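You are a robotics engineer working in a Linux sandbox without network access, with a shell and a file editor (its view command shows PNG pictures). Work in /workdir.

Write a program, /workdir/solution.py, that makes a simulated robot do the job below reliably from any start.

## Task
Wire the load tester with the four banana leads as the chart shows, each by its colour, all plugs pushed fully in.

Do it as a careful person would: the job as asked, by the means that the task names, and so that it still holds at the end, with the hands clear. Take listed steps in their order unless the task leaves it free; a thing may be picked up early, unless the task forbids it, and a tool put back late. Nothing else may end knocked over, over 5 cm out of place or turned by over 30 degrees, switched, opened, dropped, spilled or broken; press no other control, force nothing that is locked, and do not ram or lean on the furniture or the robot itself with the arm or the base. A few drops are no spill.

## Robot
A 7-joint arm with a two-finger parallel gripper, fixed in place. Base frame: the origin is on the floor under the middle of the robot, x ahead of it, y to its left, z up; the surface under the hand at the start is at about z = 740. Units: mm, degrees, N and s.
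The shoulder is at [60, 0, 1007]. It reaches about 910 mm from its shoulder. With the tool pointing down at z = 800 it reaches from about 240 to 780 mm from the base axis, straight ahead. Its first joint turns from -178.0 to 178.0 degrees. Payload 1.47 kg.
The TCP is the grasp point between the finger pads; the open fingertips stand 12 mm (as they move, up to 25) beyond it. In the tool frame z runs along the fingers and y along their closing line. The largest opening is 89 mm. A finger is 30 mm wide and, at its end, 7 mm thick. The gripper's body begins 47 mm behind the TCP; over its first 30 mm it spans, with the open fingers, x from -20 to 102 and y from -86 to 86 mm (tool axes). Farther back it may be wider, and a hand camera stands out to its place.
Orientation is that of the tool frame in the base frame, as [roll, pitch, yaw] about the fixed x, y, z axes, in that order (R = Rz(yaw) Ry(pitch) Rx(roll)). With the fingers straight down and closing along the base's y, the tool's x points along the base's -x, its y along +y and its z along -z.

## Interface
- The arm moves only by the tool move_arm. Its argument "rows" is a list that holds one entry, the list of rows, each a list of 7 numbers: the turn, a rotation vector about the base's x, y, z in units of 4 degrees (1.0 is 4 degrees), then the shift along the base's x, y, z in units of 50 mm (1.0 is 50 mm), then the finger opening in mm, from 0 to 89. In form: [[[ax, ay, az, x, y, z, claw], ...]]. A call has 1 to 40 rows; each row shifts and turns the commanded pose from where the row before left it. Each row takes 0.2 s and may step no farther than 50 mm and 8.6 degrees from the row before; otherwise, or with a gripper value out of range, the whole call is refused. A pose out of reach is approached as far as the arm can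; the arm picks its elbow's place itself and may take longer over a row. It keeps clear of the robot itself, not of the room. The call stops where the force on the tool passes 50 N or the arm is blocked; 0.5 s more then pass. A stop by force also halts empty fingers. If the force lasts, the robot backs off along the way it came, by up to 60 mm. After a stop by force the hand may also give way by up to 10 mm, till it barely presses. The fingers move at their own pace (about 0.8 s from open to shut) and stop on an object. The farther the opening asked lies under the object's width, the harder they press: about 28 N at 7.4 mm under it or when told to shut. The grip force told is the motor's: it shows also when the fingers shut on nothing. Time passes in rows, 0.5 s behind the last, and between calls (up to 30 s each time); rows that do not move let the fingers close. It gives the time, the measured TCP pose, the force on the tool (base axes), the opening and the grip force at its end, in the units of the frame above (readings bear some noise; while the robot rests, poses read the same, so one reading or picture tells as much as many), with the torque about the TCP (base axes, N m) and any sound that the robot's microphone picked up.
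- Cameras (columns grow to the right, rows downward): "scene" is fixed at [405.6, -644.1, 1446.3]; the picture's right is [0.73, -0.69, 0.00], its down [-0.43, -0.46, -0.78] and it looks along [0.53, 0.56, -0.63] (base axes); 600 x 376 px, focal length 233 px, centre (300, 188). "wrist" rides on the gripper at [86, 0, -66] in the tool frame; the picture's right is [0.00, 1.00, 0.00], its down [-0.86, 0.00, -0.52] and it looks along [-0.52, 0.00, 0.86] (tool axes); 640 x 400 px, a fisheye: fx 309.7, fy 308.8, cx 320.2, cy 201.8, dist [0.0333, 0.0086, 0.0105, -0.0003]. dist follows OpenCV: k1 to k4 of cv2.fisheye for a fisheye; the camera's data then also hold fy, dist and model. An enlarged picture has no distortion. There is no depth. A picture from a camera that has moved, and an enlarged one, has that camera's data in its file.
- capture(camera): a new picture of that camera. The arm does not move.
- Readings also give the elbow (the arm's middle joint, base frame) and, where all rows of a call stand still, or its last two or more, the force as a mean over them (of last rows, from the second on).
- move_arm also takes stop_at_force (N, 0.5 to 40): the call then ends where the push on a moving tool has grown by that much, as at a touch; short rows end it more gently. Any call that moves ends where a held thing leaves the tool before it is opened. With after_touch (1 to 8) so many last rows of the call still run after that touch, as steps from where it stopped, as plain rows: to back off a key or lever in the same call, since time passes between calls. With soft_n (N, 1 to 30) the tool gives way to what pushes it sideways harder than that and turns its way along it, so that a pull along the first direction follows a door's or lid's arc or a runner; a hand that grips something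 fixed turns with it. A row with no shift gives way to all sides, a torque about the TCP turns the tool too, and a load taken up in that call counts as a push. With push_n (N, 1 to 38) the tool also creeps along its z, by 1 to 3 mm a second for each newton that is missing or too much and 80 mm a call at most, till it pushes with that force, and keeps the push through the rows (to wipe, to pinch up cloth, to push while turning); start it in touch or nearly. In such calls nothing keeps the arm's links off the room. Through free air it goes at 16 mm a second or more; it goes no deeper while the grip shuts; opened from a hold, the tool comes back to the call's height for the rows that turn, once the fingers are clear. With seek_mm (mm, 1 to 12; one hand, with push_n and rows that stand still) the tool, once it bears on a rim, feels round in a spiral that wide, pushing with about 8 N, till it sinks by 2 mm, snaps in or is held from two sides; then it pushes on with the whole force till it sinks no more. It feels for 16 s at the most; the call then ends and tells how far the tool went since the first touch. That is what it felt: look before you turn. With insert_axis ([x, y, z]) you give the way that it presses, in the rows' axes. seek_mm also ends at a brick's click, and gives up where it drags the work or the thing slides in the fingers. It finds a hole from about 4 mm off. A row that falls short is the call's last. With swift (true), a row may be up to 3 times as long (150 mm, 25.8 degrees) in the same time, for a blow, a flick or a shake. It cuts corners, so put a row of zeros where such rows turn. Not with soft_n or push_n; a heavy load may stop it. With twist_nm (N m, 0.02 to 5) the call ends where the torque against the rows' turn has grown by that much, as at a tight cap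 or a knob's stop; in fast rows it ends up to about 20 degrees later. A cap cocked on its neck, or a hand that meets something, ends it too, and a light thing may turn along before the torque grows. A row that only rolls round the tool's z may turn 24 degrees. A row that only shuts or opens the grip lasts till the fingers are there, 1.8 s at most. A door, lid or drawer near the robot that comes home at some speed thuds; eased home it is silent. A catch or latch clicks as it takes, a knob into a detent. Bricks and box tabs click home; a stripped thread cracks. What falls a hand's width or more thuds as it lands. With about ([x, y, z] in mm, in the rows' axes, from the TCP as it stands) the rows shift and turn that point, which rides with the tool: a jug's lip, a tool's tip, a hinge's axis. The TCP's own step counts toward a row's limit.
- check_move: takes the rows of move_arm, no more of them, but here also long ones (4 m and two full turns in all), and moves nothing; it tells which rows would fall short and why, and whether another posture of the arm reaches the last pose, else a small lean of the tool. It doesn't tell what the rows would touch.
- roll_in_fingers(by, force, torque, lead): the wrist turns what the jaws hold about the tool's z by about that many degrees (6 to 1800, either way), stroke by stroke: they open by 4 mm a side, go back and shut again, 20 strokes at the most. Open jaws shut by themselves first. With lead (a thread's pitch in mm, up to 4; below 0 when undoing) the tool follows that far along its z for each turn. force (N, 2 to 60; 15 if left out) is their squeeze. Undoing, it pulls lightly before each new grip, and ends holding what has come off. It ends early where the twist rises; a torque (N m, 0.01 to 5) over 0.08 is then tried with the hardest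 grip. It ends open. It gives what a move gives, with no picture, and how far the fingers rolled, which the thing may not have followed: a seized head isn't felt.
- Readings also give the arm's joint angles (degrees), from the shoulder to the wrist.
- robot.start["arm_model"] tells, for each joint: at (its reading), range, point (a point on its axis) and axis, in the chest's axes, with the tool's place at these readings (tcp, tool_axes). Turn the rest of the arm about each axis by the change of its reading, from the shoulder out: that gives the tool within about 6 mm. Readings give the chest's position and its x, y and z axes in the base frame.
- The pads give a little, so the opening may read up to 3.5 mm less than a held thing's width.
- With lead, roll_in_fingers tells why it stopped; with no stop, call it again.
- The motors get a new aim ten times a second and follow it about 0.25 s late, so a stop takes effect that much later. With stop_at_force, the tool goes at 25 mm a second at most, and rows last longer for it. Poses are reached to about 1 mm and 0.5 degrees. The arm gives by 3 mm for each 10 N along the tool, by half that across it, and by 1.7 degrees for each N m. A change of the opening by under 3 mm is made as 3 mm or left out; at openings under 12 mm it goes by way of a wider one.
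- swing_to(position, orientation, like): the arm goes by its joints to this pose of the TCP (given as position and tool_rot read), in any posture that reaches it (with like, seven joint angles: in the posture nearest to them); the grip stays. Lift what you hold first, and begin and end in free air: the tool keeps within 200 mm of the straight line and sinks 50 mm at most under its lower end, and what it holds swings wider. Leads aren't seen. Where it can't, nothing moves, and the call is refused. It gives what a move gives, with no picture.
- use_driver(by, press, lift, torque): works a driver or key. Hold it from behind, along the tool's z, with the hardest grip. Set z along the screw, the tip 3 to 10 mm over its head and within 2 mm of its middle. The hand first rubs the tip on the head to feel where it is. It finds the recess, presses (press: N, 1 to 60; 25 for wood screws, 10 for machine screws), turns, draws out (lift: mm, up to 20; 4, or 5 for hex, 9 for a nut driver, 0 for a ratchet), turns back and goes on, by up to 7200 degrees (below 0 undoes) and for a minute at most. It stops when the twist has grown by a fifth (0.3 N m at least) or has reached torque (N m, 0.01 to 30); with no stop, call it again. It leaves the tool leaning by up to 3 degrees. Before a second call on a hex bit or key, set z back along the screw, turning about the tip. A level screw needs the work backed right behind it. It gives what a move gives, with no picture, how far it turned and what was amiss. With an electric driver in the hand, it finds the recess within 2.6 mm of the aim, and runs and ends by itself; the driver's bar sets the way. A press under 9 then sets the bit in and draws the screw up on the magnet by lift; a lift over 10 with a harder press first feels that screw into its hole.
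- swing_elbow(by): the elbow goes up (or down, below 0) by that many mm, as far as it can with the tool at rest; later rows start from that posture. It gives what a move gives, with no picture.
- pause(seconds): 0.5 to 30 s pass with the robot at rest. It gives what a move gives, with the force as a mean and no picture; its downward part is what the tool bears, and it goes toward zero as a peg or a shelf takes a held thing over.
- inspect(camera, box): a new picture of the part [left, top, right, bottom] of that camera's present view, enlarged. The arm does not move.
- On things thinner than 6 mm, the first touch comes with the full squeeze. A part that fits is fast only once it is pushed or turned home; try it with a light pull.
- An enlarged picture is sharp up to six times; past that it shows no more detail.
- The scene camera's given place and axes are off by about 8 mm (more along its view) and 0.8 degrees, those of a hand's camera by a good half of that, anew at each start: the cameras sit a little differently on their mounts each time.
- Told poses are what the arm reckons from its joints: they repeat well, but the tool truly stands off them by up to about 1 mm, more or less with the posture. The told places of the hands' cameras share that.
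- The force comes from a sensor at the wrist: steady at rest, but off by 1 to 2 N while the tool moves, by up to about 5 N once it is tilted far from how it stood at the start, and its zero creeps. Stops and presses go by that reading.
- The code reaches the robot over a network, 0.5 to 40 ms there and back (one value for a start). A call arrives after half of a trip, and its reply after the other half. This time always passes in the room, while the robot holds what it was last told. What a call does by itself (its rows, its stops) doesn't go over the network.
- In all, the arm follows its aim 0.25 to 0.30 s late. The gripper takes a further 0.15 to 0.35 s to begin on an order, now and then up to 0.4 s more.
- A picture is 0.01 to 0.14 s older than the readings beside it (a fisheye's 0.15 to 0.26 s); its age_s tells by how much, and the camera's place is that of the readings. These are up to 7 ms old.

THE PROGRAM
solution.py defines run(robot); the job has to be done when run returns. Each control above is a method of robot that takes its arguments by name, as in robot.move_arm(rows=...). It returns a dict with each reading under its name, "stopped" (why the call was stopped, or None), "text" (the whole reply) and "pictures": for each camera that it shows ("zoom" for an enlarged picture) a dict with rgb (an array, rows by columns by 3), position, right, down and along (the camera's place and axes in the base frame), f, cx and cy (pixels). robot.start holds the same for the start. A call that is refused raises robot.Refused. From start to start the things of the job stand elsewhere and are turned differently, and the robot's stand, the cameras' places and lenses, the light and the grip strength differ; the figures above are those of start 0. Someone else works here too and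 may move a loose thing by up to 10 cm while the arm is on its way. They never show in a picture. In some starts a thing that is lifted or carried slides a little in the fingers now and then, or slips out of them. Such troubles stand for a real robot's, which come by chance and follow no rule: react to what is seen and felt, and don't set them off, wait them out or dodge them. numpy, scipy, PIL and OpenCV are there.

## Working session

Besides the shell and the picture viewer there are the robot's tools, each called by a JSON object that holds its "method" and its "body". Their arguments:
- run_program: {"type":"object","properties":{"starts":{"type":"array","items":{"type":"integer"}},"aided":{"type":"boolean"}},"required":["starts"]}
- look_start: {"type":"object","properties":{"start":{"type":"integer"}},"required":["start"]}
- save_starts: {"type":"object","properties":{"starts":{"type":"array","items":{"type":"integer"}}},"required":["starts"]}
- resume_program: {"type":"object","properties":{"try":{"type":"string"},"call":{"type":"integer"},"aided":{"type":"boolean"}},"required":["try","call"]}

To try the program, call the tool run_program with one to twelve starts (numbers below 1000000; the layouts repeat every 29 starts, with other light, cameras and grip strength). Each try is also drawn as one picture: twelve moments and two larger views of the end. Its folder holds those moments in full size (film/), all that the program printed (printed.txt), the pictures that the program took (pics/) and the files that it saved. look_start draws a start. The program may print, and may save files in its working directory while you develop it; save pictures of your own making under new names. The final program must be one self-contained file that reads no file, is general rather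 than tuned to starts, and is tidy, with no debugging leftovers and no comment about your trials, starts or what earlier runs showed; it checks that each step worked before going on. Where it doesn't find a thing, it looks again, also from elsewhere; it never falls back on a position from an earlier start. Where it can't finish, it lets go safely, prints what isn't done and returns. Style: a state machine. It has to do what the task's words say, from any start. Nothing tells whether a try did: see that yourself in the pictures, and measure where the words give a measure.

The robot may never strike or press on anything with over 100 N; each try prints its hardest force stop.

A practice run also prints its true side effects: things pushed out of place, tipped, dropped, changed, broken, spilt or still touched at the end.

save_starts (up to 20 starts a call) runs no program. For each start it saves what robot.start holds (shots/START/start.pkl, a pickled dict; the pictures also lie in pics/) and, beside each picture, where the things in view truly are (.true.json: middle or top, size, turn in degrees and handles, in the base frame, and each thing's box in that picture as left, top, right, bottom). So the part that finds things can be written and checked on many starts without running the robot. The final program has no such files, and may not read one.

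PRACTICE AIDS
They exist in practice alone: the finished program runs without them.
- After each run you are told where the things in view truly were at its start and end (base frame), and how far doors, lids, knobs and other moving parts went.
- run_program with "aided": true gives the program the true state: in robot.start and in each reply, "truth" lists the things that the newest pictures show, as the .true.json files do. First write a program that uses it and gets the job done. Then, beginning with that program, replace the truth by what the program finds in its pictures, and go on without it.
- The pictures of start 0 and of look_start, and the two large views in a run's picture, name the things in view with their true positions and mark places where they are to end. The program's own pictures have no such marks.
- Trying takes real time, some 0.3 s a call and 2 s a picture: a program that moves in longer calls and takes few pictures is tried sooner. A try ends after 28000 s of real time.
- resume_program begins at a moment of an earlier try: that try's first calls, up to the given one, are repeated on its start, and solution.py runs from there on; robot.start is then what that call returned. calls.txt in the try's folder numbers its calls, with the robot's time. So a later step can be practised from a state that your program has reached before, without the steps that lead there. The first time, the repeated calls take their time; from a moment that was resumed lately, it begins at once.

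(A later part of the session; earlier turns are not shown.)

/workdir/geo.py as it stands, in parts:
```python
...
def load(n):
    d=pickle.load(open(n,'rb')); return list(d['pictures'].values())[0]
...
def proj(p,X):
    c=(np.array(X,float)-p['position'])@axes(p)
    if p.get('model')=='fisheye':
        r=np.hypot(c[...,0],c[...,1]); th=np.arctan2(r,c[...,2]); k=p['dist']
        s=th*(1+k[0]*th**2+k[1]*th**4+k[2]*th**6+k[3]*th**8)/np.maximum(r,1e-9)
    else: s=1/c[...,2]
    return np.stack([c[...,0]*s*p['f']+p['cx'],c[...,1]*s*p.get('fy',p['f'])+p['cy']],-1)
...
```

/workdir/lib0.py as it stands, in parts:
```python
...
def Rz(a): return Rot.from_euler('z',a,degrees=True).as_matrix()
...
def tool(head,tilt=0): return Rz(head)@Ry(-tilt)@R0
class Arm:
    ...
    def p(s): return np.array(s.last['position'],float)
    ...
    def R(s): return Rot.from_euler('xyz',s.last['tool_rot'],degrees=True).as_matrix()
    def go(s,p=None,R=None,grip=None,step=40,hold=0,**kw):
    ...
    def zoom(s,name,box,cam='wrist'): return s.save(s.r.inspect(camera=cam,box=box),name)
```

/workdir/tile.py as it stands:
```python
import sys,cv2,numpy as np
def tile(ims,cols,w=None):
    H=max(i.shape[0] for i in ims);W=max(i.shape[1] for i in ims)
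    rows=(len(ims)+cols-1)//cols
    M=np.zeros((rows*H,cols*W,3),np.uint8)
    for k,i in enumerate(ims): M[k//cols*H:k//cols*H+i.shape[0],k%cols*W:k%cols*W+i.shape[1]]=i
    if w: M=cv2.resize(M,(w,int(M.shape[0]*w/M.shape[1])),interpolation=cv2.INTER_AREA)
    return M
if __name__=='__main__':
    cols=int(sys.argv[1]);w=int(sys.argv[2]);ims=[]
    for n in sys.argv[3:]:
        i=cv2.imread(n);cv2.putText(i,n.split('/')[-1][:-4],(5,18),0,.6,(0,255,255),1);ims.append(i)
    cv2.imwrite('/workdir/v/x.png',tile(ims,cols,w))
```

```bash
cd /workdir; cat runs/009*/printed.txt | sed 's/stopped in row.*got t/STOP t/' | cut -c1-200; cd runs/009*; python3 ../../tile.py 4 1600 s0_zoom.png s1_zoom.png $(ls -v k*zoom.png | tail -5) top_zoom.png
```

```text
('red', [476.0, 370.0, 779.0], 136.0, 91, [772.0, 787.0])
go [467.3 361.5 801.3] -> [468.3, 360.5, 801.5] [-179.6, 7.9, -134.8] F [0.4, -0.2, 0.2] w 19.5 0.0 None t 20.3 []
   rel 0.0 -1.4 0.2 Fu 0.1 [0.03, 0.07, 0.01]
go [448.2 342.4 796.3] -> [448.4, 343.1, 797.1] [179.8, 4.1, -135.1] F [0.6, 0.0, 0.0] w 19.5 0.1 None t 21.7 []
   rel -26.4 0.4 -4.2 Fu 0.4 [0.01, 0.08, 0.0]
go [448.4 343.1 797.1] -> [449.0, 342.3, 797.1] [179.8, 4.1, -135.1] F [0.4, 0.4, 0.0] w 6.9 27.2 None t 23.4 []
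   rel -26.5 -0.6 -4.2 Fu 0.4 [-0.01, 0.09, -0.01]
('red', [476.0, 370.0, 780.0], 136.0, 91, [772.0, 787.0])
0 [449.0, 342.4, 797.0] [179.9, 4.1, -135.1] [-1.9, -2.2, 3.0] 6.9 None
   rel -26.4 -0.6 -4.3 Fu -3.0 [0.02, 0.09, -0.01]
1 [449.0, 342.4, 797.0] [179.8, 3.9, -135.1] [-2.9, -3.1, 2.3] 6.9 None
   rel -26.4 -0.6 -4.3 Fu -4.1 [-0.01, 0.08, -0.01]
('red', [476.0, 370.0, 779.0], 136.0, 91, [772.0, 787.0])
2 [449.0, 342.5, 797.0] [179.8, 3.8, -135.1] [-4.4, -4.6, 3.2] 6.9 None
   rel -26.4 -0.5 -4.3 Fu -6.4 [-0.03, 0.1, -0.01]
3 [449.0, 342.6, 796.7] [179.8, 3.7, -135.1] [-5.9, -6.4, 4.5] 6.9 None
   rel -26.3 -0.4 -4.6 Fu -8.7 [-0.04, 0.11, -0.01]
('red', [476.0, 370.0, 779.0], 136.0, 92, [772.0, 787.0])
4 [448.8, 342.8, 796.5] [179.8, 3.6, -135.1] [-7.4, -8.0, 5.4] 6.9 None
   rel -26.3 -0.1 -4.8 Fu -10.9 [-0.04, 0.12, 0.0]
5 [448.8, 342.9, 796.2] [179.8, 3.5, -135.1] [-9.0, -9.5, 6.3] 6.9 None
   rel -26.2 -0.1 -5.1 Fu -13.1 [-0.06, 0.13, 0.0]
('red', [476.0, 370.0, 779.0], 136.0, 93, [771.0, 787.0])
6 [448.8, 342.9, 796.0] [179.9, 3.3, -135.2] [-10.4, -11.3, 7.7] 6.9 None
   rel -26.2 -0.1 -5.3 Fu -15.4 [-0.08, 0.17, -0.01]
7 [448.9, 343.0, 796.1] [179.9, 3.1, -135.2] [-11.2, -12.0, 7.0] 6.9 None
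   rel -26.1 -0.1 -5.2 Fu -16.5 [-0.12, 0.2, 0.0]
('red', [476.0, 370.0, 779.0], 136.0, 93, [771.0, 787.0])
8 [448.9, 343.0, 796.1] [179.9, 3.0, -135.2] [-13.7, -14.4, 9.9] 6.9 None
   rel -26.1 -0.1 -5.2 Fu -19.9 [-0.13, 0.2, -0.01]
9 [449.0, 343.1, 796.1] [179.9, 2.9, -135.2] [-15.2, -16.1, 10.9] 6.9 None
   rel -26.0 -0.1 -5.2 Fu -21.9 [-0.14, 0.23, -0.01]
('red', [476.0, 370.0, 779.0], 136.0, 93, [771.0, 787.0])
10 [449.0, 343.2, 796.1] [179.9, 2.7, -135.2] [-16.6, -17.3, 11.4] 6.9 None
   rel -25.9 -0.0 -5.2 Fu -24.2 [-0.19, 0.22, 0.0]
11 [449.1, 343.3, 796.0] [179.9, 2.7, -135.2] [-16.4, -17.2, 11.2] 6.9 None
   rel -25.7 -0.0 -5.3 Fu -23.8 [-0.18, 0.25, -0.01]
('red', [476.0, 370.0, 779.0], 136.0, 93, [771.0, 787.0])
12 [449.3, 343.6, 795.6] [179.9, 2.6, -135.2] [-17.4, -18.2, 10.3] 7.3 None
   rel -25.4 0.1 -5.7 Fu -25.1 [-0.22, 0.27, -0.01]
13 [450.0, 344.4, 794.9] [179.9, 2.5, -135.2] [-17.5, -18.4, 9.9] 7.3 None
   rel -24.3 0.1 -6.4 Fu -25.5 [-0.21, 0.26, -0.02]
('red', [476.0, 370.0, 779.0], 136.0, 93, [771.0, 787.0])
go [446.5 340.9 794.9] -> [450.0, 344.3, 794.8] [179.9, 3.1, -135.2] F [-9.3, -10.2, 3.9] w 7.3 27.8 None t 40.9 []
   rel -24.4 0.1 -6.5 Fu -13.8 [-0.12, 0.2, -0.02]
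go [450.  344.3 794.8] -> [449.9, 344.0, 795.8] [179.8, 3.0, -135.2] F [0.4, -0.2, 0.3] w 24.1 0.1 None t 43.5 []
   rel -24.7 -0.1 -5.5 Fu 0.3 [0.03, 0.05, -0.01]
go [442.8 336.9 905.8] -> [447.8, 341.4, 907.3] [179.9, 4.1, -135.2] F [0.0, -0.2, 0.1] w 24.1 0.1 None t 44.8 []
go [537.4 431.3 895. ] -> [537.3, 432.2, 894.3] [179.9, 0.0, -134.8] F [0.2, -0.1, 0.2] w 24.1 0.0 None t 46.2 []
('red', [476.0, 370.0, 779.0], 136.0, 91, [772.0, 787.0])
```

View /workdir/v/x.png

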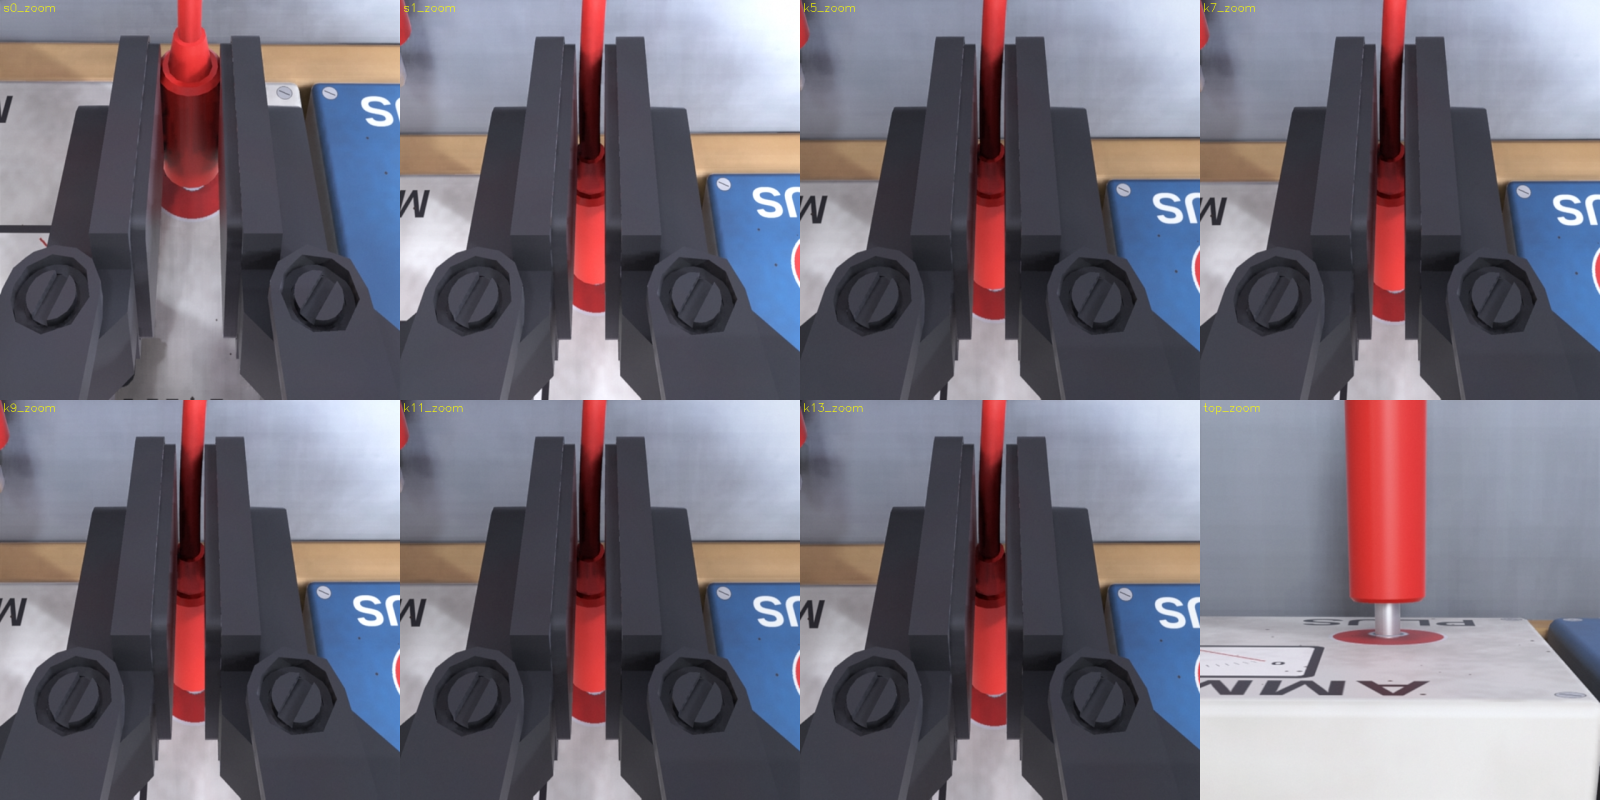

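```bash
cd /workdir; cat lib0.py > solution.py; cat >> solution.py <<'E'
def plugs(r): return [(t['name'][:3],t['centre'],t['yaw'],t['tilt'],t['foot_top_z']) for t in r.get('truth',[]) if 'red banana plug' in t['name']][0]
def run(robot):
    a=Arm(robot); a.grip=0
    Z=np.array([0,0,1.]);u=np.array([np.cos(np.pi/4),np.sin(np.pi/4),0]);v=np.cross(Z,u)
    B=np.array([u,v,Z])
    C=a.p; Rn=tool(45,8); log=[]
    F0=np.array([0.3,-0.2,0.1])
    for k in range(30):
        F=np.array(a.last.get('mean force',a.last['force']))-F0
        Fl=F-u*(F@u)
        d=u*1.0+0.25*Fl
        w=0.7*np.degrees(Rot.from_matrix(Rn@a.R.T).as_rotvec())
        r=robot.move_arm(rows=[[[float(x) for x in [*(w/4),*(d/50),0]]]+[[0]*7]*2]);a.last=r
        log.append((d,w,{k:v for k,v in r.items() if k!='pictures'}))
        print(k,'d',(B@d).round(1),'w',(B@w).round(2),'rel',(B@(a.p-C)).round(1),r['tool_rot'],'F',(B@(np.array(r['mean force'])-F0)).round(1),(B@r['wrist_torque']).round(2),r['grip_width'],r['stopped'],r['text'].split('\n')[-1][:60] if 'chest axes' not in r['text'].split('\n')[-1] else '')
        if k%4==3: print(plugs(a.zoom(f'k{k}',[240,240,400,400])))
        if np.array(r['force'])@u<-36 or r['stopped']: break
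    pickle.dump(log,open('log.pkl','wb'))
    a.go(grip=24,hold=3)
    a.go(a.p+Z*110-u*20)
    S=615*u-75*v+780*Z
    a.go(S+Z*115+u*70,tool(45))
    print(plugs(a.zoom(f'top',[270,20,370,120])))
E
```

```text
(no output)
```

{"method": "resume_program", "body": {"try": "008_start0", "call": 11, "aided": true}}

```text
start 0: the program ran to its end; ended at 53 s after 41 calls; force stops 0; side effects: none; picture: runs/010_start0/film.png
truly, at the start (base frame, mm): blue banana lead middle [279.0, 287.0, 743.0]; blue banana plug middle [321.0, 405.0, 746.0], turned 148.0 degrees; blue banana plug middle [365.0, 377.0, 746.0], turned 148.0 degrees; red banana lead middle [370.0, 250.0, 743.0]; red banana plug middle [448.0, 348.0, 746.0], turned 130.0 degrees; red banana plug middle [481.0, 308.0, 746.0], turned 130.0 degrees; black banana lead middle [460.0, 151.0, 743.0]; black banana plug middle [516.0, 263.0, 746.0], turned 142.0 degrees; black banana plug middle [556.0, 231.0, 746.0], turned 142.0 degrees; yellow banana lead middle [547.0, 76.0, 743.0]; yellow banana plug middle [612.0, 183.0, 746.0], turned 137.0 degrees; yellow banana plug middle [650.0, 147.0, 746.0], turned 137.0 degrees; brass thumb nut middle [115.0, 433.0, 752.0], turned 135.0 degrees; orange terminal plug middle [170.0, 516.0, 759.0], turned 135.0 degrees; blue capacitor middle [211.0, 557.0, 772.0], turned 135.0 degrees; brass thumb nut middle [73.0, 476.0, 752.0], turned 135.0 degrees
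truly, at the end (base frame, mm): blue banana lead middle [279.0, 287.0, 743.0]; blue banana plug middle [321.0, 405.0, 746.0], turned 148.0 degrees; blue banana plug middle [365.0, 377.0, 746.0], turned 148.0 degrees; red banana lead middle [386.0, 272.0, 752.0]; red banana plug middle [480.0, 374.0, 780.0], turned 135.0 degrees; red banana plug middle [486.0, 309.0, 746.0], turned 137.0 degrees; black banana lead middle [460.0, 151.0, 743.0]; black banana plug middle [516.0, 263.0, 746.0], turned 142.0 degrees; black banana plug middle [556.0, 231.0, 746.0], turned 142.0 degrees; yellow banana lead middle [547.0, 76.0, 743.0]; yellow banana plug middle [612.0, 183.0, 746.0], turned 137.0 degrees; yellow banana plug middle [650.0, 147.0, 746.0], turned 137.0 degrees; wiring chart middle [680.0, 451.0, 873.0], turned -45.0 degrees; blue capacitor middle [253.0, 600.0, 772.0], turned 135.0 degrees; blue capacitor middle [211.0, 557.0, 772.0], turned 135.0 degrees; capacitor block middle [211.0, 557.0, 747.0], turned -45.0 degrees
, 90, [773.0, 786.0])
16 d [1.  0.1 0.2] w [-0.14 -0.07 -0.16] rel [8.2 0.6 0. ] [179.9, 7.8, -134.9] F [-15.8  -0.3   2.1] [ 0.02  0.3  -0.02] 11.9 None 
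17 d [ 1.  -0.1  0.5] w [-0.07 -0.14 -0.08] rel [ 8.5  1.  -0.1] [-179.6, 7.9, -135.1] F [-17.6  -0.2   2.6] [ 0.06  0.32 -0.01] 11.9 None 
18 d [ 1.  -0.1  0.6] w [ 0.28 -0.07  0.11] rel [8.8 0.8 0.1] [179.8, 7.7, -135.3] F [-19.4   0.4   2.3] [0.08 0.36 0.02] 11.9 None 
19 d [1.  0.1 0.6] w [-0.14 -0.21  0.19] rel [9.  0.6 0. ] [179.8, 7.8, -135.1] F [-19.5  -0.7   1. ] [ 0.04  0.42 -0.01] 11.9 None 
('red', [477.0, 372.0, 780.0], 135.0, 90, [773.0, 786.0])
20 d [ 1.  -0.2  0.2] w [-0.14 -0.14  0.05] rel [9.1 0.6 0. ] [-179.8, 7.9, -134.7] F [-20.9   0.2   1.7] [0.03 0.42 0.01] 11.9 None 
21 d [1.  0.1 0.4] w [ 0.14 -0.07 -0.19] rel [12.6  0.8 -0.1] [-179.8, 8.2, -135.0] F [-15.   -0.2  -1.2] [ 0.03  0.45 -0.02] 11.9 None heard: snap
22 d [ 1.  -0.1 -0.3] w [0.14 0.14 0.02] rel [13.1  0.6  0.1] [179.6, 7.8, -135.1] F [-18.2   0.6   0.4] [0.06 0.45 0.04] 11.9 None 
23 d [1.  0.1 0.1] w [-0.28 -0.14  0.03] rel [13.1  0.8  0.2] [-179.9, 7.9, -134.9] F [-18.7  -0.5   0.6] [ 0.04  0.5  -0.04] 11.9 None 
('red', [480.0, 374.0, 780.0], 135.0, 90, [773.0, 787.0])
24 d [ 1.  -0.1  0.1] w [ 0.07 -0.07 -0.06] rel [13.2  0.7  0.2] [-179.9, 7.8, -135.0] F [-21.1   0.4   1.7] [0.07 0.51 0.03] 11.9 None 
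25 d [1.  0.1 0.4] w [ 0.07 -0.14  0.01] rel [13.2  0.7  0.2] [-179.9, 7.7, -135.0] F [-23.2   0.4   2.7] [0.06 0.52 0.03] 11.9 None 
26 d [1.  0.1 0.7] w [ 0.07 -0.21  0.01] rel [13.4  0.4  0.4] [-179.9, 7.5, -135.0] F [-24.   -0.7   1.9] [0.04 0.51 0.03] 11.9 None 
27 d [ 1.  -0.2  0.5] w [ 0.07 -0.35  0.01] rel [14.1  0.6  0. ] [-179.9, 8.1, -134.9] F [-23.6  -0.6  -0.1] [ 0.03  0.58 -0.03] 11.9 None 
('red', [480.0, 374.0, 780.0], 135.0, 90, [773.0, 787.0])
28 d [ 1.  -0.2 -0. ] w [ 0.07  0.07 -0.06] rel [14.7  0.6  0. ] [180.0, 8.1, -135.1] F [-24.4   0.4   0.4] [0.05 0.6  0.07] 11.9 None 
29 d [1.  0.1 0.1] w [0.   0.07 0.07] rel [15.1  0.6  0.1] [180.0, 8.1, -135.1] F [-25.3   0.4   0.8] [0.04 0.59 0.01] 11.9 None 
go [472.  366.9 802.1] -> [472.1, 366.9, 802.1] [180.0, 8.1, -135.0] F [0.3, -0.1, 0.3] w 23.8 0.1 None t 51.1 []
go [458.  352.8 912.1] -> [466.7, 364.3, 919.4] [180.0, 10.2, -135.0] F [0.0, -0.4, 0.2] w 23.8 0.0 None t 52.2 []
go [537.4 431.3 895. ] -> [537.3, 432.6, 896.0] [-180.0, 0.2, -134.8] F [0.4, -0.3, 0.3] w 23.8 0.0 None t 53.4 []
('red', [480.0, 374.0, 780.0], 135.0, 90, [773.0, 787.0])
```

```bash
cd /workdir; cat runs/010*/printed.txt | sed 's/stopped in row.*got t/STOP t/' | cut -c1-200; cd runs/010*; python3 ../../tile.py 4 1600  $(ls -v k*zoom.png | tail -3) top_zoom.png
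```

```text
0 d [1.  0.4 0.1] w [-0.07 -0.   -0.5 ] rel [0.1 0.6 0. ] [-179.8, 7.9, -135.1] F [-2.3  3.8  1. ] [0.16 0.01 0.17] 11.9 None 
1 d [1.  1.  0.3] w [ 0.14 -0.07  0.09] rel [0.6 0.6 0. ] [-179.8, 7.9, -135.2] F [-3.5  3.1  1.6] [0.13 0.04 0.13] 11.9 None 
2 d [1.  0.8 0.4] w [ 0.14 -0.07  0.16] rel [ 0.8  0.6 -0.2] [-179.8, 8.2, -135.1] F [-4.2  2.   1.4] [0.09 0.02 0.08] 11.9 None 
3 d [1.  0.5 0.4] w [0.14 0.14 0.09] rel [1.2 0.6 0.1] [-179.8, 7.8, -135.2] F [-5.3  0.9  1.4] [0.07 0.06 0.04] 11.9 None 
('red', [471.0, 366.0, 780.0], 135.0, 90, [774.0, 786.0])
4 d [1.  0.2 0.3] w [ 0.14 -0.14  0.16] rel [1.8 0.6 0.2] [179.7, 7.8, -135.4] F [-6.6  0.4  1.6] [0.08 0.08 0.03] 11.9 None 
5 d [1.  0.1 0.4] w [-0.21 -0.14  0.25] rel [2.  0.4 0.1] [179.7, 7.8, -135.1] F [-7.4  0.1  1.9] [0.09 0.12 0.02] 11.9 None 
6 d [1.  0.  0.5] w [-0.21 -0.14  0.04] rel [4.  0.4 0.1] [-179.8, 7.8, -134.6] F [-5.2  0.5 -0.9] [0.08 0.16 0.03] 11.9 None 
7 d [ 1.   0.1 -0.2] w [ 0.14 -0.14 -0.26] rel [ 4.7  0.8 -0.1] [-179.8, 8.2, -135.2] F [-4.5  0.8 -1.2] [0.1  0.16 0.04] 11.9 None 
('red', [474.0, 369.0, 780.0], 135.0, 90, [773.0, 786.0])
8 d [ 1.   0.2 -0.3] w [0.14 0.14 0.16] rel [5.8 0.6 0. ] [-179.8, 8.1, -134.8] F [-4.9  0.7 -0.8] [0.08 0.18 0.03] 11.9 None 
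9 d [ 1.   0.2 -0.2] w [ 0.14  0.07 -0.12] rel [6.5 0.4 0. ] [179.7, 8.2, -135.1] F [-6.1 -0.3  0.9] [0.07 0.13 0.  ] 11.9 None 
10 d [ 1.  -0.1  0.2] w [-0.21  0.14  0.04] rel [7.  0.5 0.4] [179.7, 7.6, -135.3] F [-8.5  0.7  2. ] [0.06 0.13 0.03] 11.9 None 
11 d [1.  0.2 0.5] w [-0.21 -0.28  0.18] rel [7.3 0.9 0.3] [-179.7, 7.8, -135.1] F [-8.8  0.2  1.1] [ 0.04  0.19 -0.01] 11.9 None 
('red', [476.0, 370.0, 780.0], 135.0, 90, [774.0, 786.0])
12 d [1.  0.  0.3] w [ 0.21 -0.14  0.1 ] rel [7.6 0.5 0.1] [179.8, 8.0, -134.8] F [-10.9   0.5   2. ] [0.06 0.18 0.01] 11.9 None 
13 d [1.  0.1 0.5] w [-0.14 -0.   -0.16] rel [7.6 0.6 0.3] [179.8, 7.8, -134.9] F [-12.6  -0.3   1.7] [ 0.04  0.23 -0.01] 11.9 None 
14 d [ 1.  -0.1  0.4] w [-0.14 -0.14 -0.09] rel [7.9 0.8 0.1] [-179.6, 7.7, -135.1] F [-14.4  -0.2   2.5] [ 0.04  0.23 -0.01] 11.9 None 
15 d [ 1.  -0.   0.6] w [ 0.28 -0.21  0.11] rel [7.9 0.4 0. ] [179.8, 7.9, -134.8] F [-13.6   0.4   1. ] [0.06 0.3  0.01] 11.9 None 
('red', [476.0, 371.0, 780.0], 135.0, 90, [773.0, 786.0])
16 d [1.  0.1 0.2] w [-0.14 -0.07 -0.16] rel [8.2 0.6 0. ] [179.9, 7.8, -134.9] F [-15.8  -0.3   2.1] [ 0.02  0.3  -0.02] 11.9 None 
17 d [ 1.  -0.1  0.5] w [-0.07 -0.14 -0.08] rel [ 8.5  1.  -0.1] [-179.6, 7.9, -135.1] F [-17.6  -0.2   2.6] [ 0.06  0.32 -0.01] 11.9 None 
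18 d [ 1.  -0.1  0.6] w [ 0.28 -0.07  0.11] rel [8.8 0.8 0.1] [179.8, 7.7, -135.3] F [-19.4   0.4   2.3] [0.08 0.36 0.02] 11.9 None 
19 d [1.  0.1 0.6] w [-0.14 -0.21  0.19] rel [9.  0.6 0. ] [179.8, 7.8, -135.1] F [-19.5  -0.7   1. ] [ 0.04  0.42 -0.01] 11.9 None 
('red', [477.0, 372.0, 780.0], 135.0, 90, [773.0, 786.0])
20 d [ 1.  -0.2  0.2] w [-0.14 -0.14  0.05] rel [9.1 0.6 0. ] [-179.8, 7.9, -134.7] F [-20.9   0.2   1.7] [0.03 0.42 0.01] 11.9 None 
21 d [1.  0.1 0.4] w [ 0.14 -0.07 -0.19] rel [12.6  0.8 -0.1] [-179.8, 8.2, -135.0] F [-15.   -0.2  -1.2] [ 0.03  0.45 -0.02] 11.9 None heard: snap
22 d [ 1.  -0.1 -0.3] w [0.14 0.14 0.02] rel [13.1  0.6  0.1] [179.6, 7.8, -135.1] F [-18.2   0.6   0.4] [0.06 0.45 0.04] 11.9 None 
23 d [1.  0.1 0.1] w [-0.28 -0.14  0.03] rel [13.1  0.8  0.2] [-179.9, 7.9, -134.9] F [-18.7  -0.5   0.6] [ 0.04  0.5  -0.04] 11.9 None 
('red', [480.0, 374.0, 780.0], 135.0, 90, [773.0, 787.0])
24 d [ 1.  -0.1  0.1] w [ 0.07 -0.07 -0.06] rel [13.2  0.7  0.2] [-179.9, 7.8, -135.0] F [-21.1   0.4   1.7] [0.07 0.51 0.03] 11.9 None 
25 d [1.  0.1 0.4] w [ 0.07 -0.14  0.01] rel [13.2  0.7  0.2] [-179.9, 7.7, -135.0] F [-23.2   0.4   2.7] [0.06 0.52 0.03] 11.9 None 
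26 d [1.  0.1 0.7] w [ 0.07 -0.21  0.01] rel [13.4  0.4  0.4] [-179.9, 7.5, -135.0] F [-24.   -0.7   1.9] [0.04 0.51 0.03] 11.9 None 
27 d [ 1.  -0.2  0.5] w [ 0.07 -0.35  0.01] rel [14.1  0.6  0. ] [-179.9, 8.1, -134.9] F [-23.6  -0.6  -0.1] [ 0.03  0.58 -0.03] 11.9 None 
('red', [480.0, 374.0, 780.0], 135.0, 90, [773.0, 787.0])
28 d [ 1.  -0.2 -0. ] w [ 0.07  0.07 -0.06] rel [14.7  0.6  0. ] [180.0, 8.1, -135.1] F [-24.4   0.4   0.4] [0.05 0.6  0.07] 11.9 None 
29 d [1.  0.1 0.1] w [0.   0.07 0.07] rel [15.1  0.6  0.1] [180.0, 8.1, -135.1] F [-25.3   0.4   0.8] [0.04 0.59 0.01] 11.9 None 
go [472.  366.9 802.1] -> [472.1, 366.9, 802.1] [180.0, 8.1, -135.0] F [0.3, -0.1, 0.3] w 23.8 0.1 None t 51.1 []
go [458.  352.8 912.1] -> [466.7, 364.3, 919.4] [180.0, 10.2, -135.0] F [0.0, -0.4, 0.2] w 23.8 0.0 None t 52.2 []
go [537.4 431.3 895. ] -> [537.3, 432.6, 896.0] [-180.0, 0.2, -134.8] F [0.4, -0.3, 0.3] w 23.8 0.0 None t 53.4 []
('red', [480.0, 374.0, 780.0], 135.0, 90, [773.0, 787.0])
```

View /workdir/v/x.png

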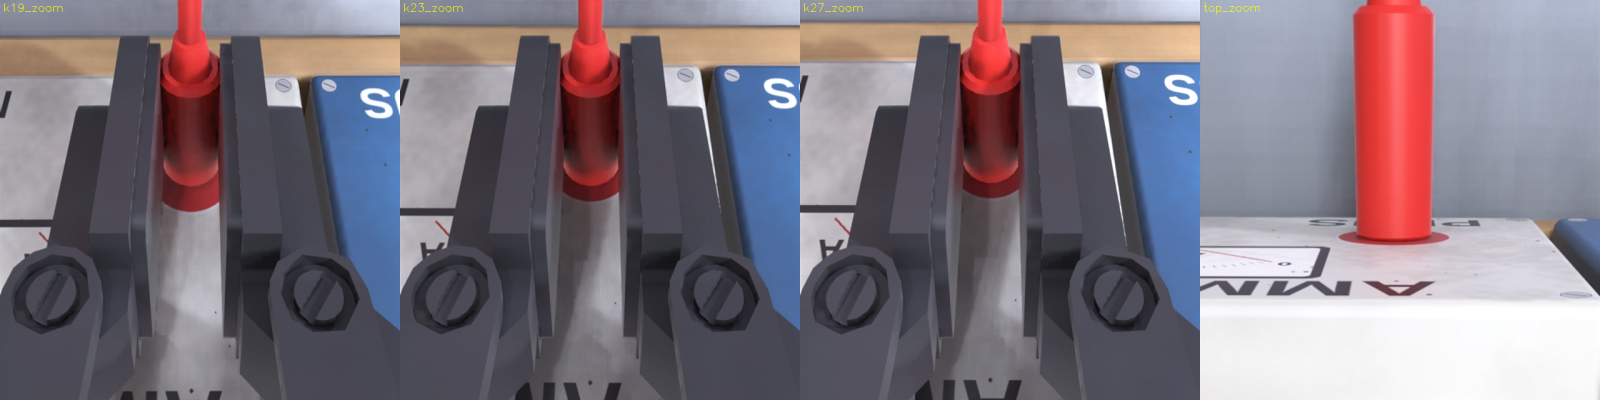

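```bash
cd /workdir; cat > t1.py <<'E'
from geo import *
import sys
D='runs/004_start0/'
u=np.array([np.cos(np.pi/4),np.sin(np.pi/4),0]);v=np.array([-u[1],u[0],0]);Z=np.array([0,0,1.])
def ortho(p,O,ex,ey,w,h,res):
    g=np.mgrid[0:int(h/res),0:int(w/res)]*res
    X=O+g[1][...,None]*ex+g[0][...,None]*ey
    uv=proj(p,X).astype(np.float32)
    return cv2.remap(p['rgb'],uv[...,0],uv[...,1],cv2.INTER_CUBIC)
a,b,c,c1,b1=[load(D+n+'.pkl') for n in 'a b c c1 b1'.split()]
vc=-163.2
ims=[]
ims.append(ortho(a,u*(619+130)+v*(vc+300)+Z*836,-v,-u,600,150,.4))
ims.append(ortho(c,u*(619)+v*(vc+300)+Z*850,-v,-Z,600,130,.4))
ims.append(ortho(c1,u*(618)+v*(vc+300)+Z*850,-v,-Z,600,130,.4))
ims.append(ortho(a,u*(619+130)+v*(vc+300)+Z*742,-v,-u,600,180,.4))
for im in ims:
    for k in range(0,im.shape[1],125): cv2.line(im,(k,0),(k,8),(255,255,0))
    for k in range(0,im.shape[0],25): cv2.line(im,(0,k),(8 if k%125 else 20,k),(255,255,0))
cv2.imwrite('v/x.png',np.vstack(ims)[...,::-1])
E
python3 t1.py
```

```text
(no output)
```

View /workdir/v/x.png

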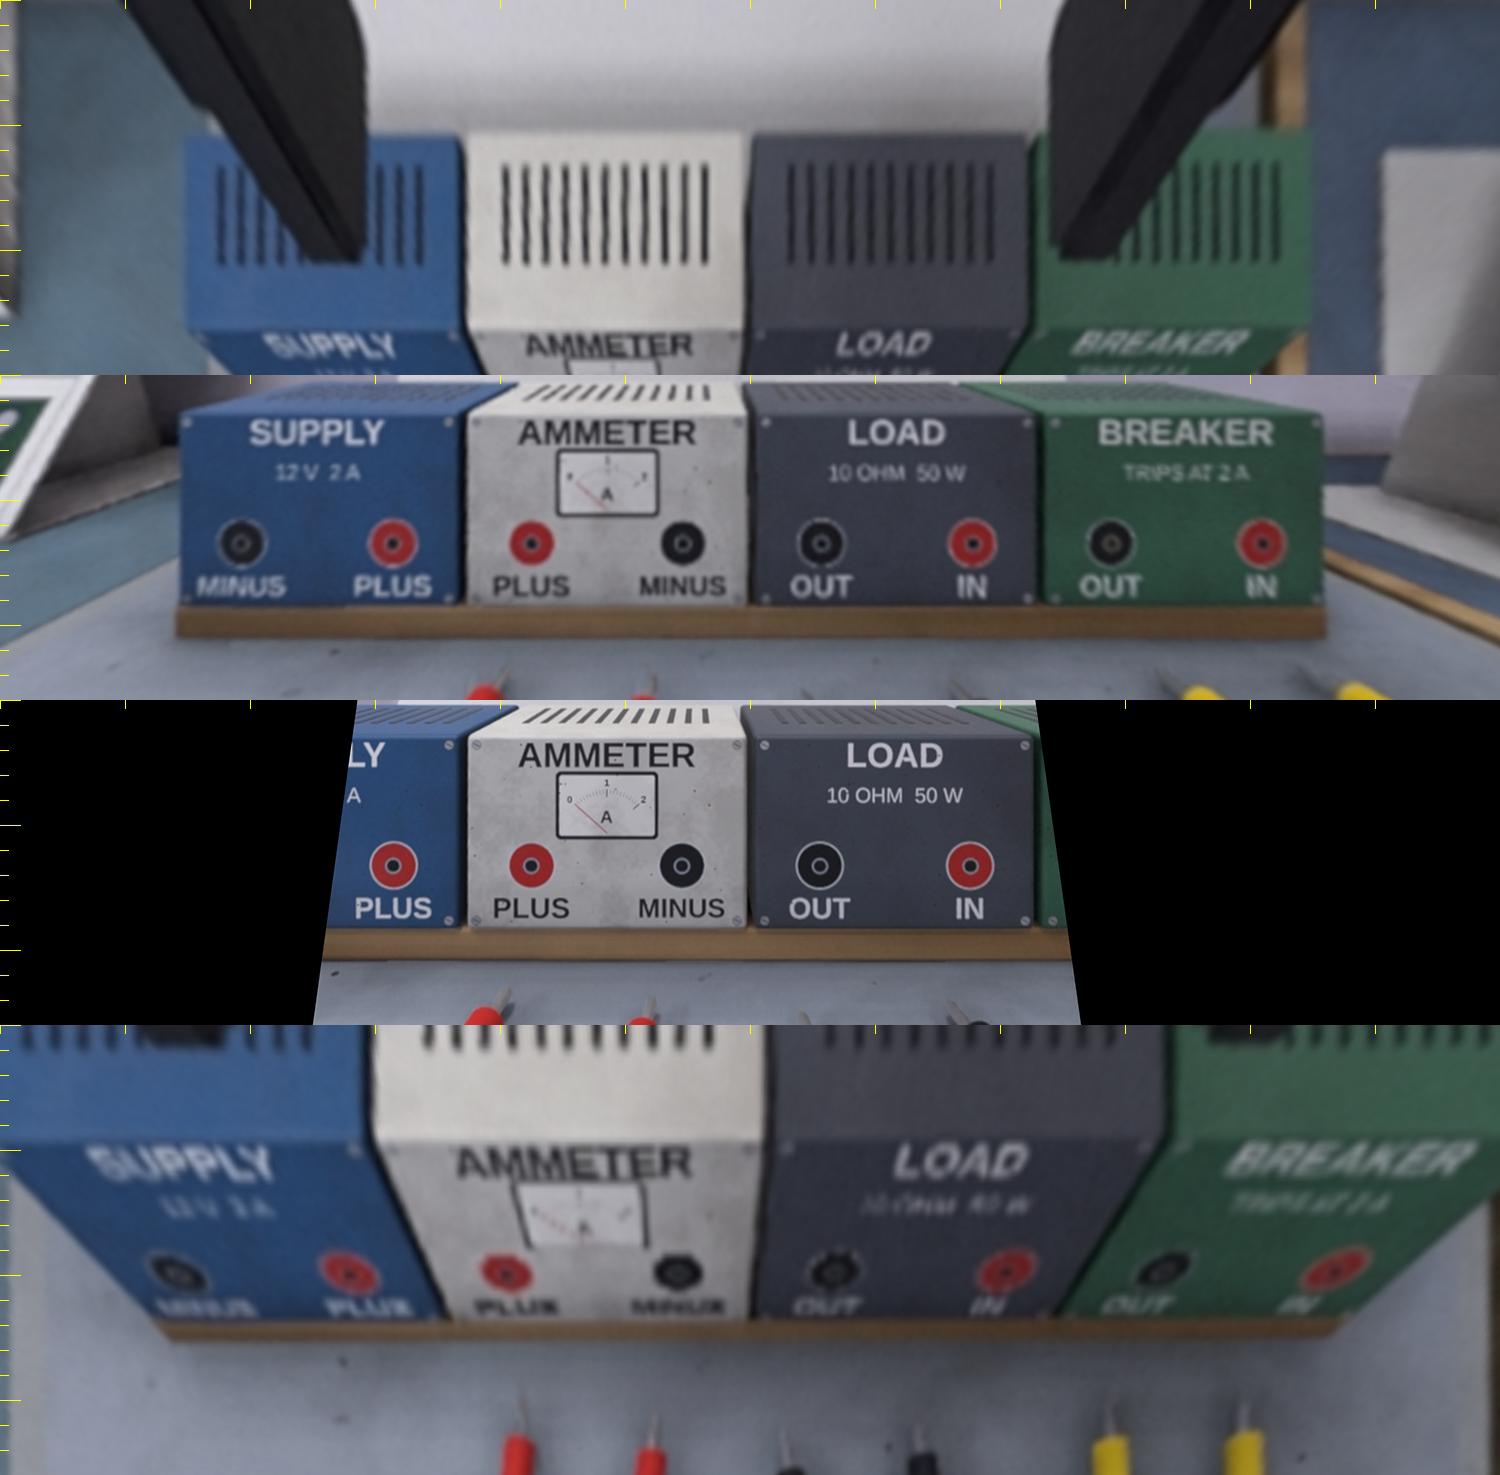

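```bash
cd /workdir; cat > t2.py <<'E'
from geo import *
import sys,time,json
MODC=np.array([172.5,57.5,-57.5,-172.5])
def fingers_free(p,shape):
    m=np.ones(shape,np.uint8)
    if p.get('model')=='fisheye':
        g=p['rgb'].max(2)<50
        g[:230]=0
        m[cv2.dilate(cv2.morphologyEx(g.astype(np.uint8),cv2.MORPH_OPEN,np.ones((9,9))),np.ones((7,7)))>0]=0
    return m
def classes(p):
    im=cv2.GaussianBlur(p['rgb'].astype(np.float32),(0,0),0.8)+4
    L=np.log(im); ch=L-L.mean(2,keepdims=True)
    ch-=np.median(ch.reshape(-1,3),0)
    lum=L.mean(2)-np.percentile(L.mean(2),75)
    r,g,b=ch[...,0],ch[...,1],ch[...,2]
    s=lambda x:np.clip(x,0,1)
    sat=np.linalg.norm(ch,axis=2)
    blue=s((b-r-.3)/.25)*s((b-g-.1)/.1)
    green=s((g-r-.15)/.15)*s((g-b-.1)/.1)
    white=s((lum+.15)/.2)*s((.3-sat)/.1)
    grey=s((-lum-.3)/.2)*s((.3-sat)/.1)*s((lum+1.5)/.3)
    return np.dstack([blue,white,grey,green]).astype(np.float32)
def coarse(pics,res=6.):
    xs=np.arange(-600,1150,res);ys=np.arange(-1100,1100,res)
    X=np.dstack([*np.meshgrid(xs,ys),np.full((len(ys),len(xs)),832.)])
    S=np.zeros(X.shape[:2]+(4,),np.float32);V=np.zeros(X.shape[:2],np.float32)
    for p in pics:
        uv=proj(p,X).astype(np.float32); uv[((X-p['position'])@p['along'])<50]=-9
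        ok=cv2.remap(fingers_free(p,p['rgb'].shape[:2]),uv[...,0],uv[...,1],cv2.INTER_NEAREST).astype(np.float32)
        S+=cv2.remap(classes(p),uv[...,0],uv[...,1],cv2.INTER_LINEAR)*ok[...,None];V+=ok
    S/=np.maximum(V,1)[...,None]
    n=int(250/res);gy,gx=np.mgrid[-n:n+1,-n:n+1]*res
    az=np.degrees(np.arctan2(X[...,1],X[...,0]))
    out=[]
    for h in np.arange(-180,180,4.):
        c,s=np.cos(np.radians(h)),np.sin(np.radians(h))
        a,b=gx*c+gy*s,-gx*s+gy*c
        ok=np.abs((az-h+180)%360-180)<75
        if not ok.any(): continue
        sc=1
        for k in range(4):
            K=((np.abs(b-MODC[k])<56)&(np.abs(a-40)<40)).astype(np.float32)
            sc=sc*(cv2.filter2D(S[...,k],-1,K/K.sum(),borderType=cv2.BORDER_CONSTANT)+.05)
        sc=sc*ok;i=np.unravel_index(sc.argmax(),sc.shape);out.append((sc[i]**.25,X[i][0],X[i][1],h))
    out.sort(reverse=True)
    return out
if __name__=='__main__':
  res={}
  for s in range(19):
    d=pickle.load(open(f'shots/{s}/start.pkl','rb'));P=d['pictures'];t=time.time()
    o=coarse([P['scene'],P['wrist']]);t=time.time()-t
    sec=[x for x in o if np.hypot(x[1]-o[0][1],x[2]-o[0][2])>60 or abs(x[3]-o[0][3])>25][0]
    print(s,np.round(o[0],2),np.round(sec,2),'| scene',np.round(coarse([P['scene']])[0],2),'wrist',np.round(coarse([P['wrist']])[0],2),round(t,1))
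    res[s]=[float(x) for x in o[0][1:]]
  json.dump(res,open('testers.json','w'))
E
python3 t2.py
```

```text
0 [  0.92 546.   316.    44.  ] [4.80e-01 5.46e+02 2.86e+02 7.20e+01] | scene [  0.94 534.   316.    44.  ] wrist [  0.95 546.   316.    44.  ] 1.5
1 [  0.93 624.   244.    44.  ] [4.70e-01 6.24e+02 2.20e+02 7.20e+01] | scene [  0.94 630.   244.    44.  ] wrist [  0.97 612.   250.    44.  ] 1.5
2 [4.60e-01 2.70e+02 5.62e+02 9.20e+01] [3.90e-01 2.76e+02 4.84e+02 1.20e+02] | scene [4.90e-01 2.70e+02 5.62e+02 9.20e+01] wrist [3.90e-01 2.64e+02 5.20e+02 1.04e+02] 1.5
3 [  0.9 534.  304.   44. ] [  0.55 504.   304.    16.  ] | scene [  0.9 540.  304.   44. ] wrist [  0.95 546.   316.    44.  ] 1.5
4 [   0.95  546.   -158.      0.  ] [ 4.70e-01  5.34e+02 -1.88e+02  2.80e+01] | scene [   0.98  546.   -158.      0.  ] wrist [ 4.80e-01  5.28e+02 -1.64e+02  8.00e+00] 1.5
5 [   0.71  552.   -146.      0.  ] [ 4.10e-01  6.96e+02 -2.00e+02 -6.40e+01] | scene [   0.66  558.   -140.      0.  ] wrist [   0.79  546.   -164.      0.  ] 1.5
6 [  0.79 570.   346.    44.  ] [5.10e-01 8.04e+02 7.66e+02 6.80e+01] | scene [  0.83 582.   322.    44.  ] wrist [  0.94 576.   358.    44.  ] 1.5
7 [  0.92 618.   316.    44.  ] [5.20e-01 6.18e+02 2.74e+02 7.20e+01] | scene [  0.94 618.   316.    44.  ] wrist [4.00e-01 6.12e+02 2.86e+02 6.00e+01] 1.4
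8 [  0.88 618.   322.    44.  ] [4.90e-01 5.76e+02 3.04e+02 1.60e+01] | scene [  0.87 630.   334.    44.  ] wrist [  0.93 618.   322.    44.  ] 1.4
9 [  0.93 612.   316.    44.  ] [5.10e-01 6.12e+02 2.86e+02 7.20e+01] | scene [  0.91 618.   316.    44.  ] wrist [  0.85 600.   298.    52.  ] 1.4
10 [  0.86 576.   352.    44.  ] [ 4.7e-01  6.9e+02  4.3e+02 -1.2e+01] | scene [  0.78 582.   358.    44.  ] wrist [  0.86 564.   328.    52.  ] 1.4
11 [  0.79 498.   346.    44.  ] [4.40e-01 4.74e+02 3.40e+02 1.60e+01] | scene [  0.77 498.   340.    44.  ] wrist [  0.9 510.  358.   44. ] 1.4
12 [  0.94 540.   316.    44.  ] [5.40e-01 5.46e+02 2.86e+02 7.20e+01] | scene [  0.95 546.   328.    44.  ] wrist [  0.77 546.   310.    44.  ] 1.4
13 [  0.93 522.   364.    44.  ] [4.00e-01 5.22e+02 3.40e+02 7.20e+01] | scene [  0.95 528.   370.    44.  ] wrist [  0.95 516.   358.    44.  ] 1.4
14 [  0.89 576.   280.    44.  ] [4.60e-01 5.52e+02 2.86e+02 1.60e+01] | scene [  0.82 594.   292.    44.  ] wrist [  0.98 576.   280.    44.  ] 1.5
15 [  0.94 576.   352.    44.  ] [4.70e-01 5.70e+02 3.22e+02 7.20e+01] | scene [  0.95 570.   358.    44.  ] wrist [  0.77 546.   328.    44.  ] 1.4
16 [  0.89 636.   268.    44.  ] [5.50e-01 5.94e+02 2.62e+02 1.60e+01] | scene [  0.86 630.   268.    44.  ] wrist [  0.97 642.   274.    44.  ] 1.5
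17 [   0.83  552.   -260.      0.  ] [ 4.00e-01  5.46e+02 -2.24e+02 -2.80e+01] | scene [   0.79  552.   -254.      0.  ] wrist [   0.96  570.   -266.      0.  ] 1.4
18 [  0.91 570.   418.    44.  ] [5.10e-01 5.76e+02 3.88e+02 7.20e+01] | scene [  0.91 570.   418.    44.  ] wrist [  0.92 576.   424.    44.  ] 1.4
```

```bash
cd /workdir; cat > t3.py <<'E'
from lib0 import *
import json
from scipy.optimize import least_squares
class Kin:
    def __init__(s,start):
        m=start['arm_model']; s.at=np.array(m['at']); s.ax=np.array(m['axis']); s.ax/=np.linalg.norm(s.ax,axis=1)[:,None]
        c=np.array(start['chest position']); s.pt=np.array(m['point'])+c; s.tcp=np.array(m['tcp'])+c; s.R=np.array(m['tool_axes']).T; s.rng=np.array(m['range'])
    def fk(s,q):
        R=np.eye(3);t=np.zeros(3);ax=[];pt=[]
        Rs=Rot.from_rotvec(s.ax*np.radians(q-s.at)[:,None]).as_matrix()
        for i in range(7):
            ax.append(R@s.ax[i]);pt.append(R@s.pt[i]+t)
            t=t+R@(s.pt[i]-Rs[i]@s.pt[i]);R=R@Rs[i]
        return R@s.tcp+t,R@s.R,np.array(ax),np.array(pt)
    def ik(s,p,R,side):
        az=np.degrees(np.arctan2(p[1],p[0]-60))
        q0=np.array([az,25,0,100,0,50,side*130.])
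        lo,hi=s.rng[:,0]+5,s.rng[:,1]-5
        lo[3]=15
        def f(q):
            a,b,_,_=s.fk(q)
            return np.r_[a-p,300*Rot.from_matrix(b@R.T).as_rotvec(),0.01*q[2],.002*(q[6]-side*90)]
        r=least_squares(f,q0,bounds=(lo,hi),max_nfev=60)
        return r.x,np.linalg.norm(r.fun[:6])
T=json.load(open('testers.json'))
d=pickle.load(open('shots/0/start.pkl','rb'));k=Kin(d)
print(k.fk(np.array([31.3, 27.0, 10.9, 117.4, -8.3, 36.2, -172.1]))[0],'vs 445.7, 346.3, 767.2')
for j4 in (-3,0,10,20,30,40,50,60):
    _,_,ax,pt=k.fk(np.array([0,50,0,j4,0,50,0.]));print(j4,np.linalg.norm(pt[5]-pt[0]).round(1),end='; ')
print()
for s,i in ((16,7),(16,0),(11,0),(11,2),(8,7)):
    x,y,h=T[str(s)];h=45;u=Rz(h)[:,0];v=Rz(h)[:,1]
    S=np.array([x,y,802])+v*[202.5,142.5,87.5,27.5,-27.5,-87.5,-142.5,-202.5][i]-24*u
    for side in (1,-1):
        q,e=k.ik(S,tool(h,8),side);print(s,i,side,q.round(),round(e,2))
for P,hs in (((788,66),(69,)),((321,405),(58,30,20,10,0,-10)),((400,480),(35,20,10,0,-10))):
  for h in hs:
    for tilt in (0,8):
      q,e=k.ik(np.array([*P,768.])-13*Rz(h)[:,0],tool(h,tilt),1);print(P,h,tilt,q.round(),round(e,2))
E
python3 t3.py
```

```text
[445.2743615  346.44830681 767.19137043] vs 445.7, 346.3, 767.2
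-3 632.4; 0 636.0; 10 644.7; 20 648.6; 30 647.6; 40 641.7; 50 630.9; 60 615.4; 
16 7 1 [  8.  55.  -1.  64.   7.  55. 139.] 0.0
16 7 -1 [ -36.   83.   86.   81.  -90.   76. -170.] 70.26
16 0 1 [ 60.  28. -17. 112.  15.  34. 168.] 0.01
16 0 -1 [  23.   29.   21.  111.  -17.   34. -170.] 0.0
11 0 1 [106.  34. -48. 116.  37.  38. 170.] 0.0
11 0 -1 [  57.   23.    3.  118.   -6.   31. -160.] 0.01
11 2 1 [ 73.  23. -25. 122.  18.  30. 170.] 0.0
11 2 -1 [  32.   22.   16.  122.  -12.   30. -169.] 0.04
8 7 1 [ 13.  52.  -1.  68.   6.  53. 144.] 0.0
8 7 -1 [ -31.   85.   88.   79.  -90.   79. -170.] 50.09
(788, 66) 69 0 [  4.  79.   0.  23.  -0.  78. 115.] 0.48
(788, 66) 69 8 [  2.  67.  -0.  46.   8.  64. 110.] 0.0
(321, 405) 58 0 [ 77.  21. -20. 129.  13.  32. 170.] 0.0
(321, 405) 58 8 [ 74.  18. -16. 136.  14.  20. 169.] 0.02
(321, 405) 30 0 [121.  44. -65. 124.  56.  50. 170.] 0.0
(321, 405) 30 8 [125.  40. -64. 130.  58.  37. 170.] 0.0
(321, 405) 20 0 [130.  78. -86. 122.  82.  80. 170.] 0.01
(321, 405) 20 8 [137.  86. -88. 127.  90.  78. 170.] 1.2
(321, 405) 10 0 [130.  86. -90. 124.  90.  88. 170.] 36.92
(321, 405) 10 8 [135.  80. -85. 130.  90.  73. 170.] 40.93
(321, 405) 0 0 [128.  77. -85. 128.  90.  81. 170.] 75.16
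(321, 405) 0 8 [133.  66. -78. 133.  90.  58. 170.] 78.48
(321, 405) -10 0 [124.  53. -71. 134.  90.  53. 170.] 109.59
(321, 405) -10 8 [ 54.  43.  15.  91. 155. -48.  92.] 0.02
(400, 480) 35 0 [ 99.  52. -54.  99.  50.  57. 170.] 0.0
(400, 480) 35 8 [101.  47. -51. 107.  49.  42. 170.] 0.0
(400, 480) 20 0 [112.  88. -90.  99.  90.  89. 170.] 19.2
(400, 480) 20 8 [118.  86. -87. 105.  90.  78. 170.] 16.31
(400, 480) 10 0 [113.  83. -86. 105.  90.  84. 170.] 58.3
(400, 480) 10 8 [118.  80. -82. 110.  90.  72. 170.] 56.46
(400, 480) 0 0 [113.  76. -80. 110.  90.  76. 170.] 96.15
(400, 480) 0 8 [117.  71. -75. 115.  90.  61. 170.] 94.74
(400, 480) -10 0 [110.  61. -68. 117.  90.  57. 170.] 130.6
(400, 480) -10 8 [108.  50. -54. 120.  90.  32. 170.] 127.65
```

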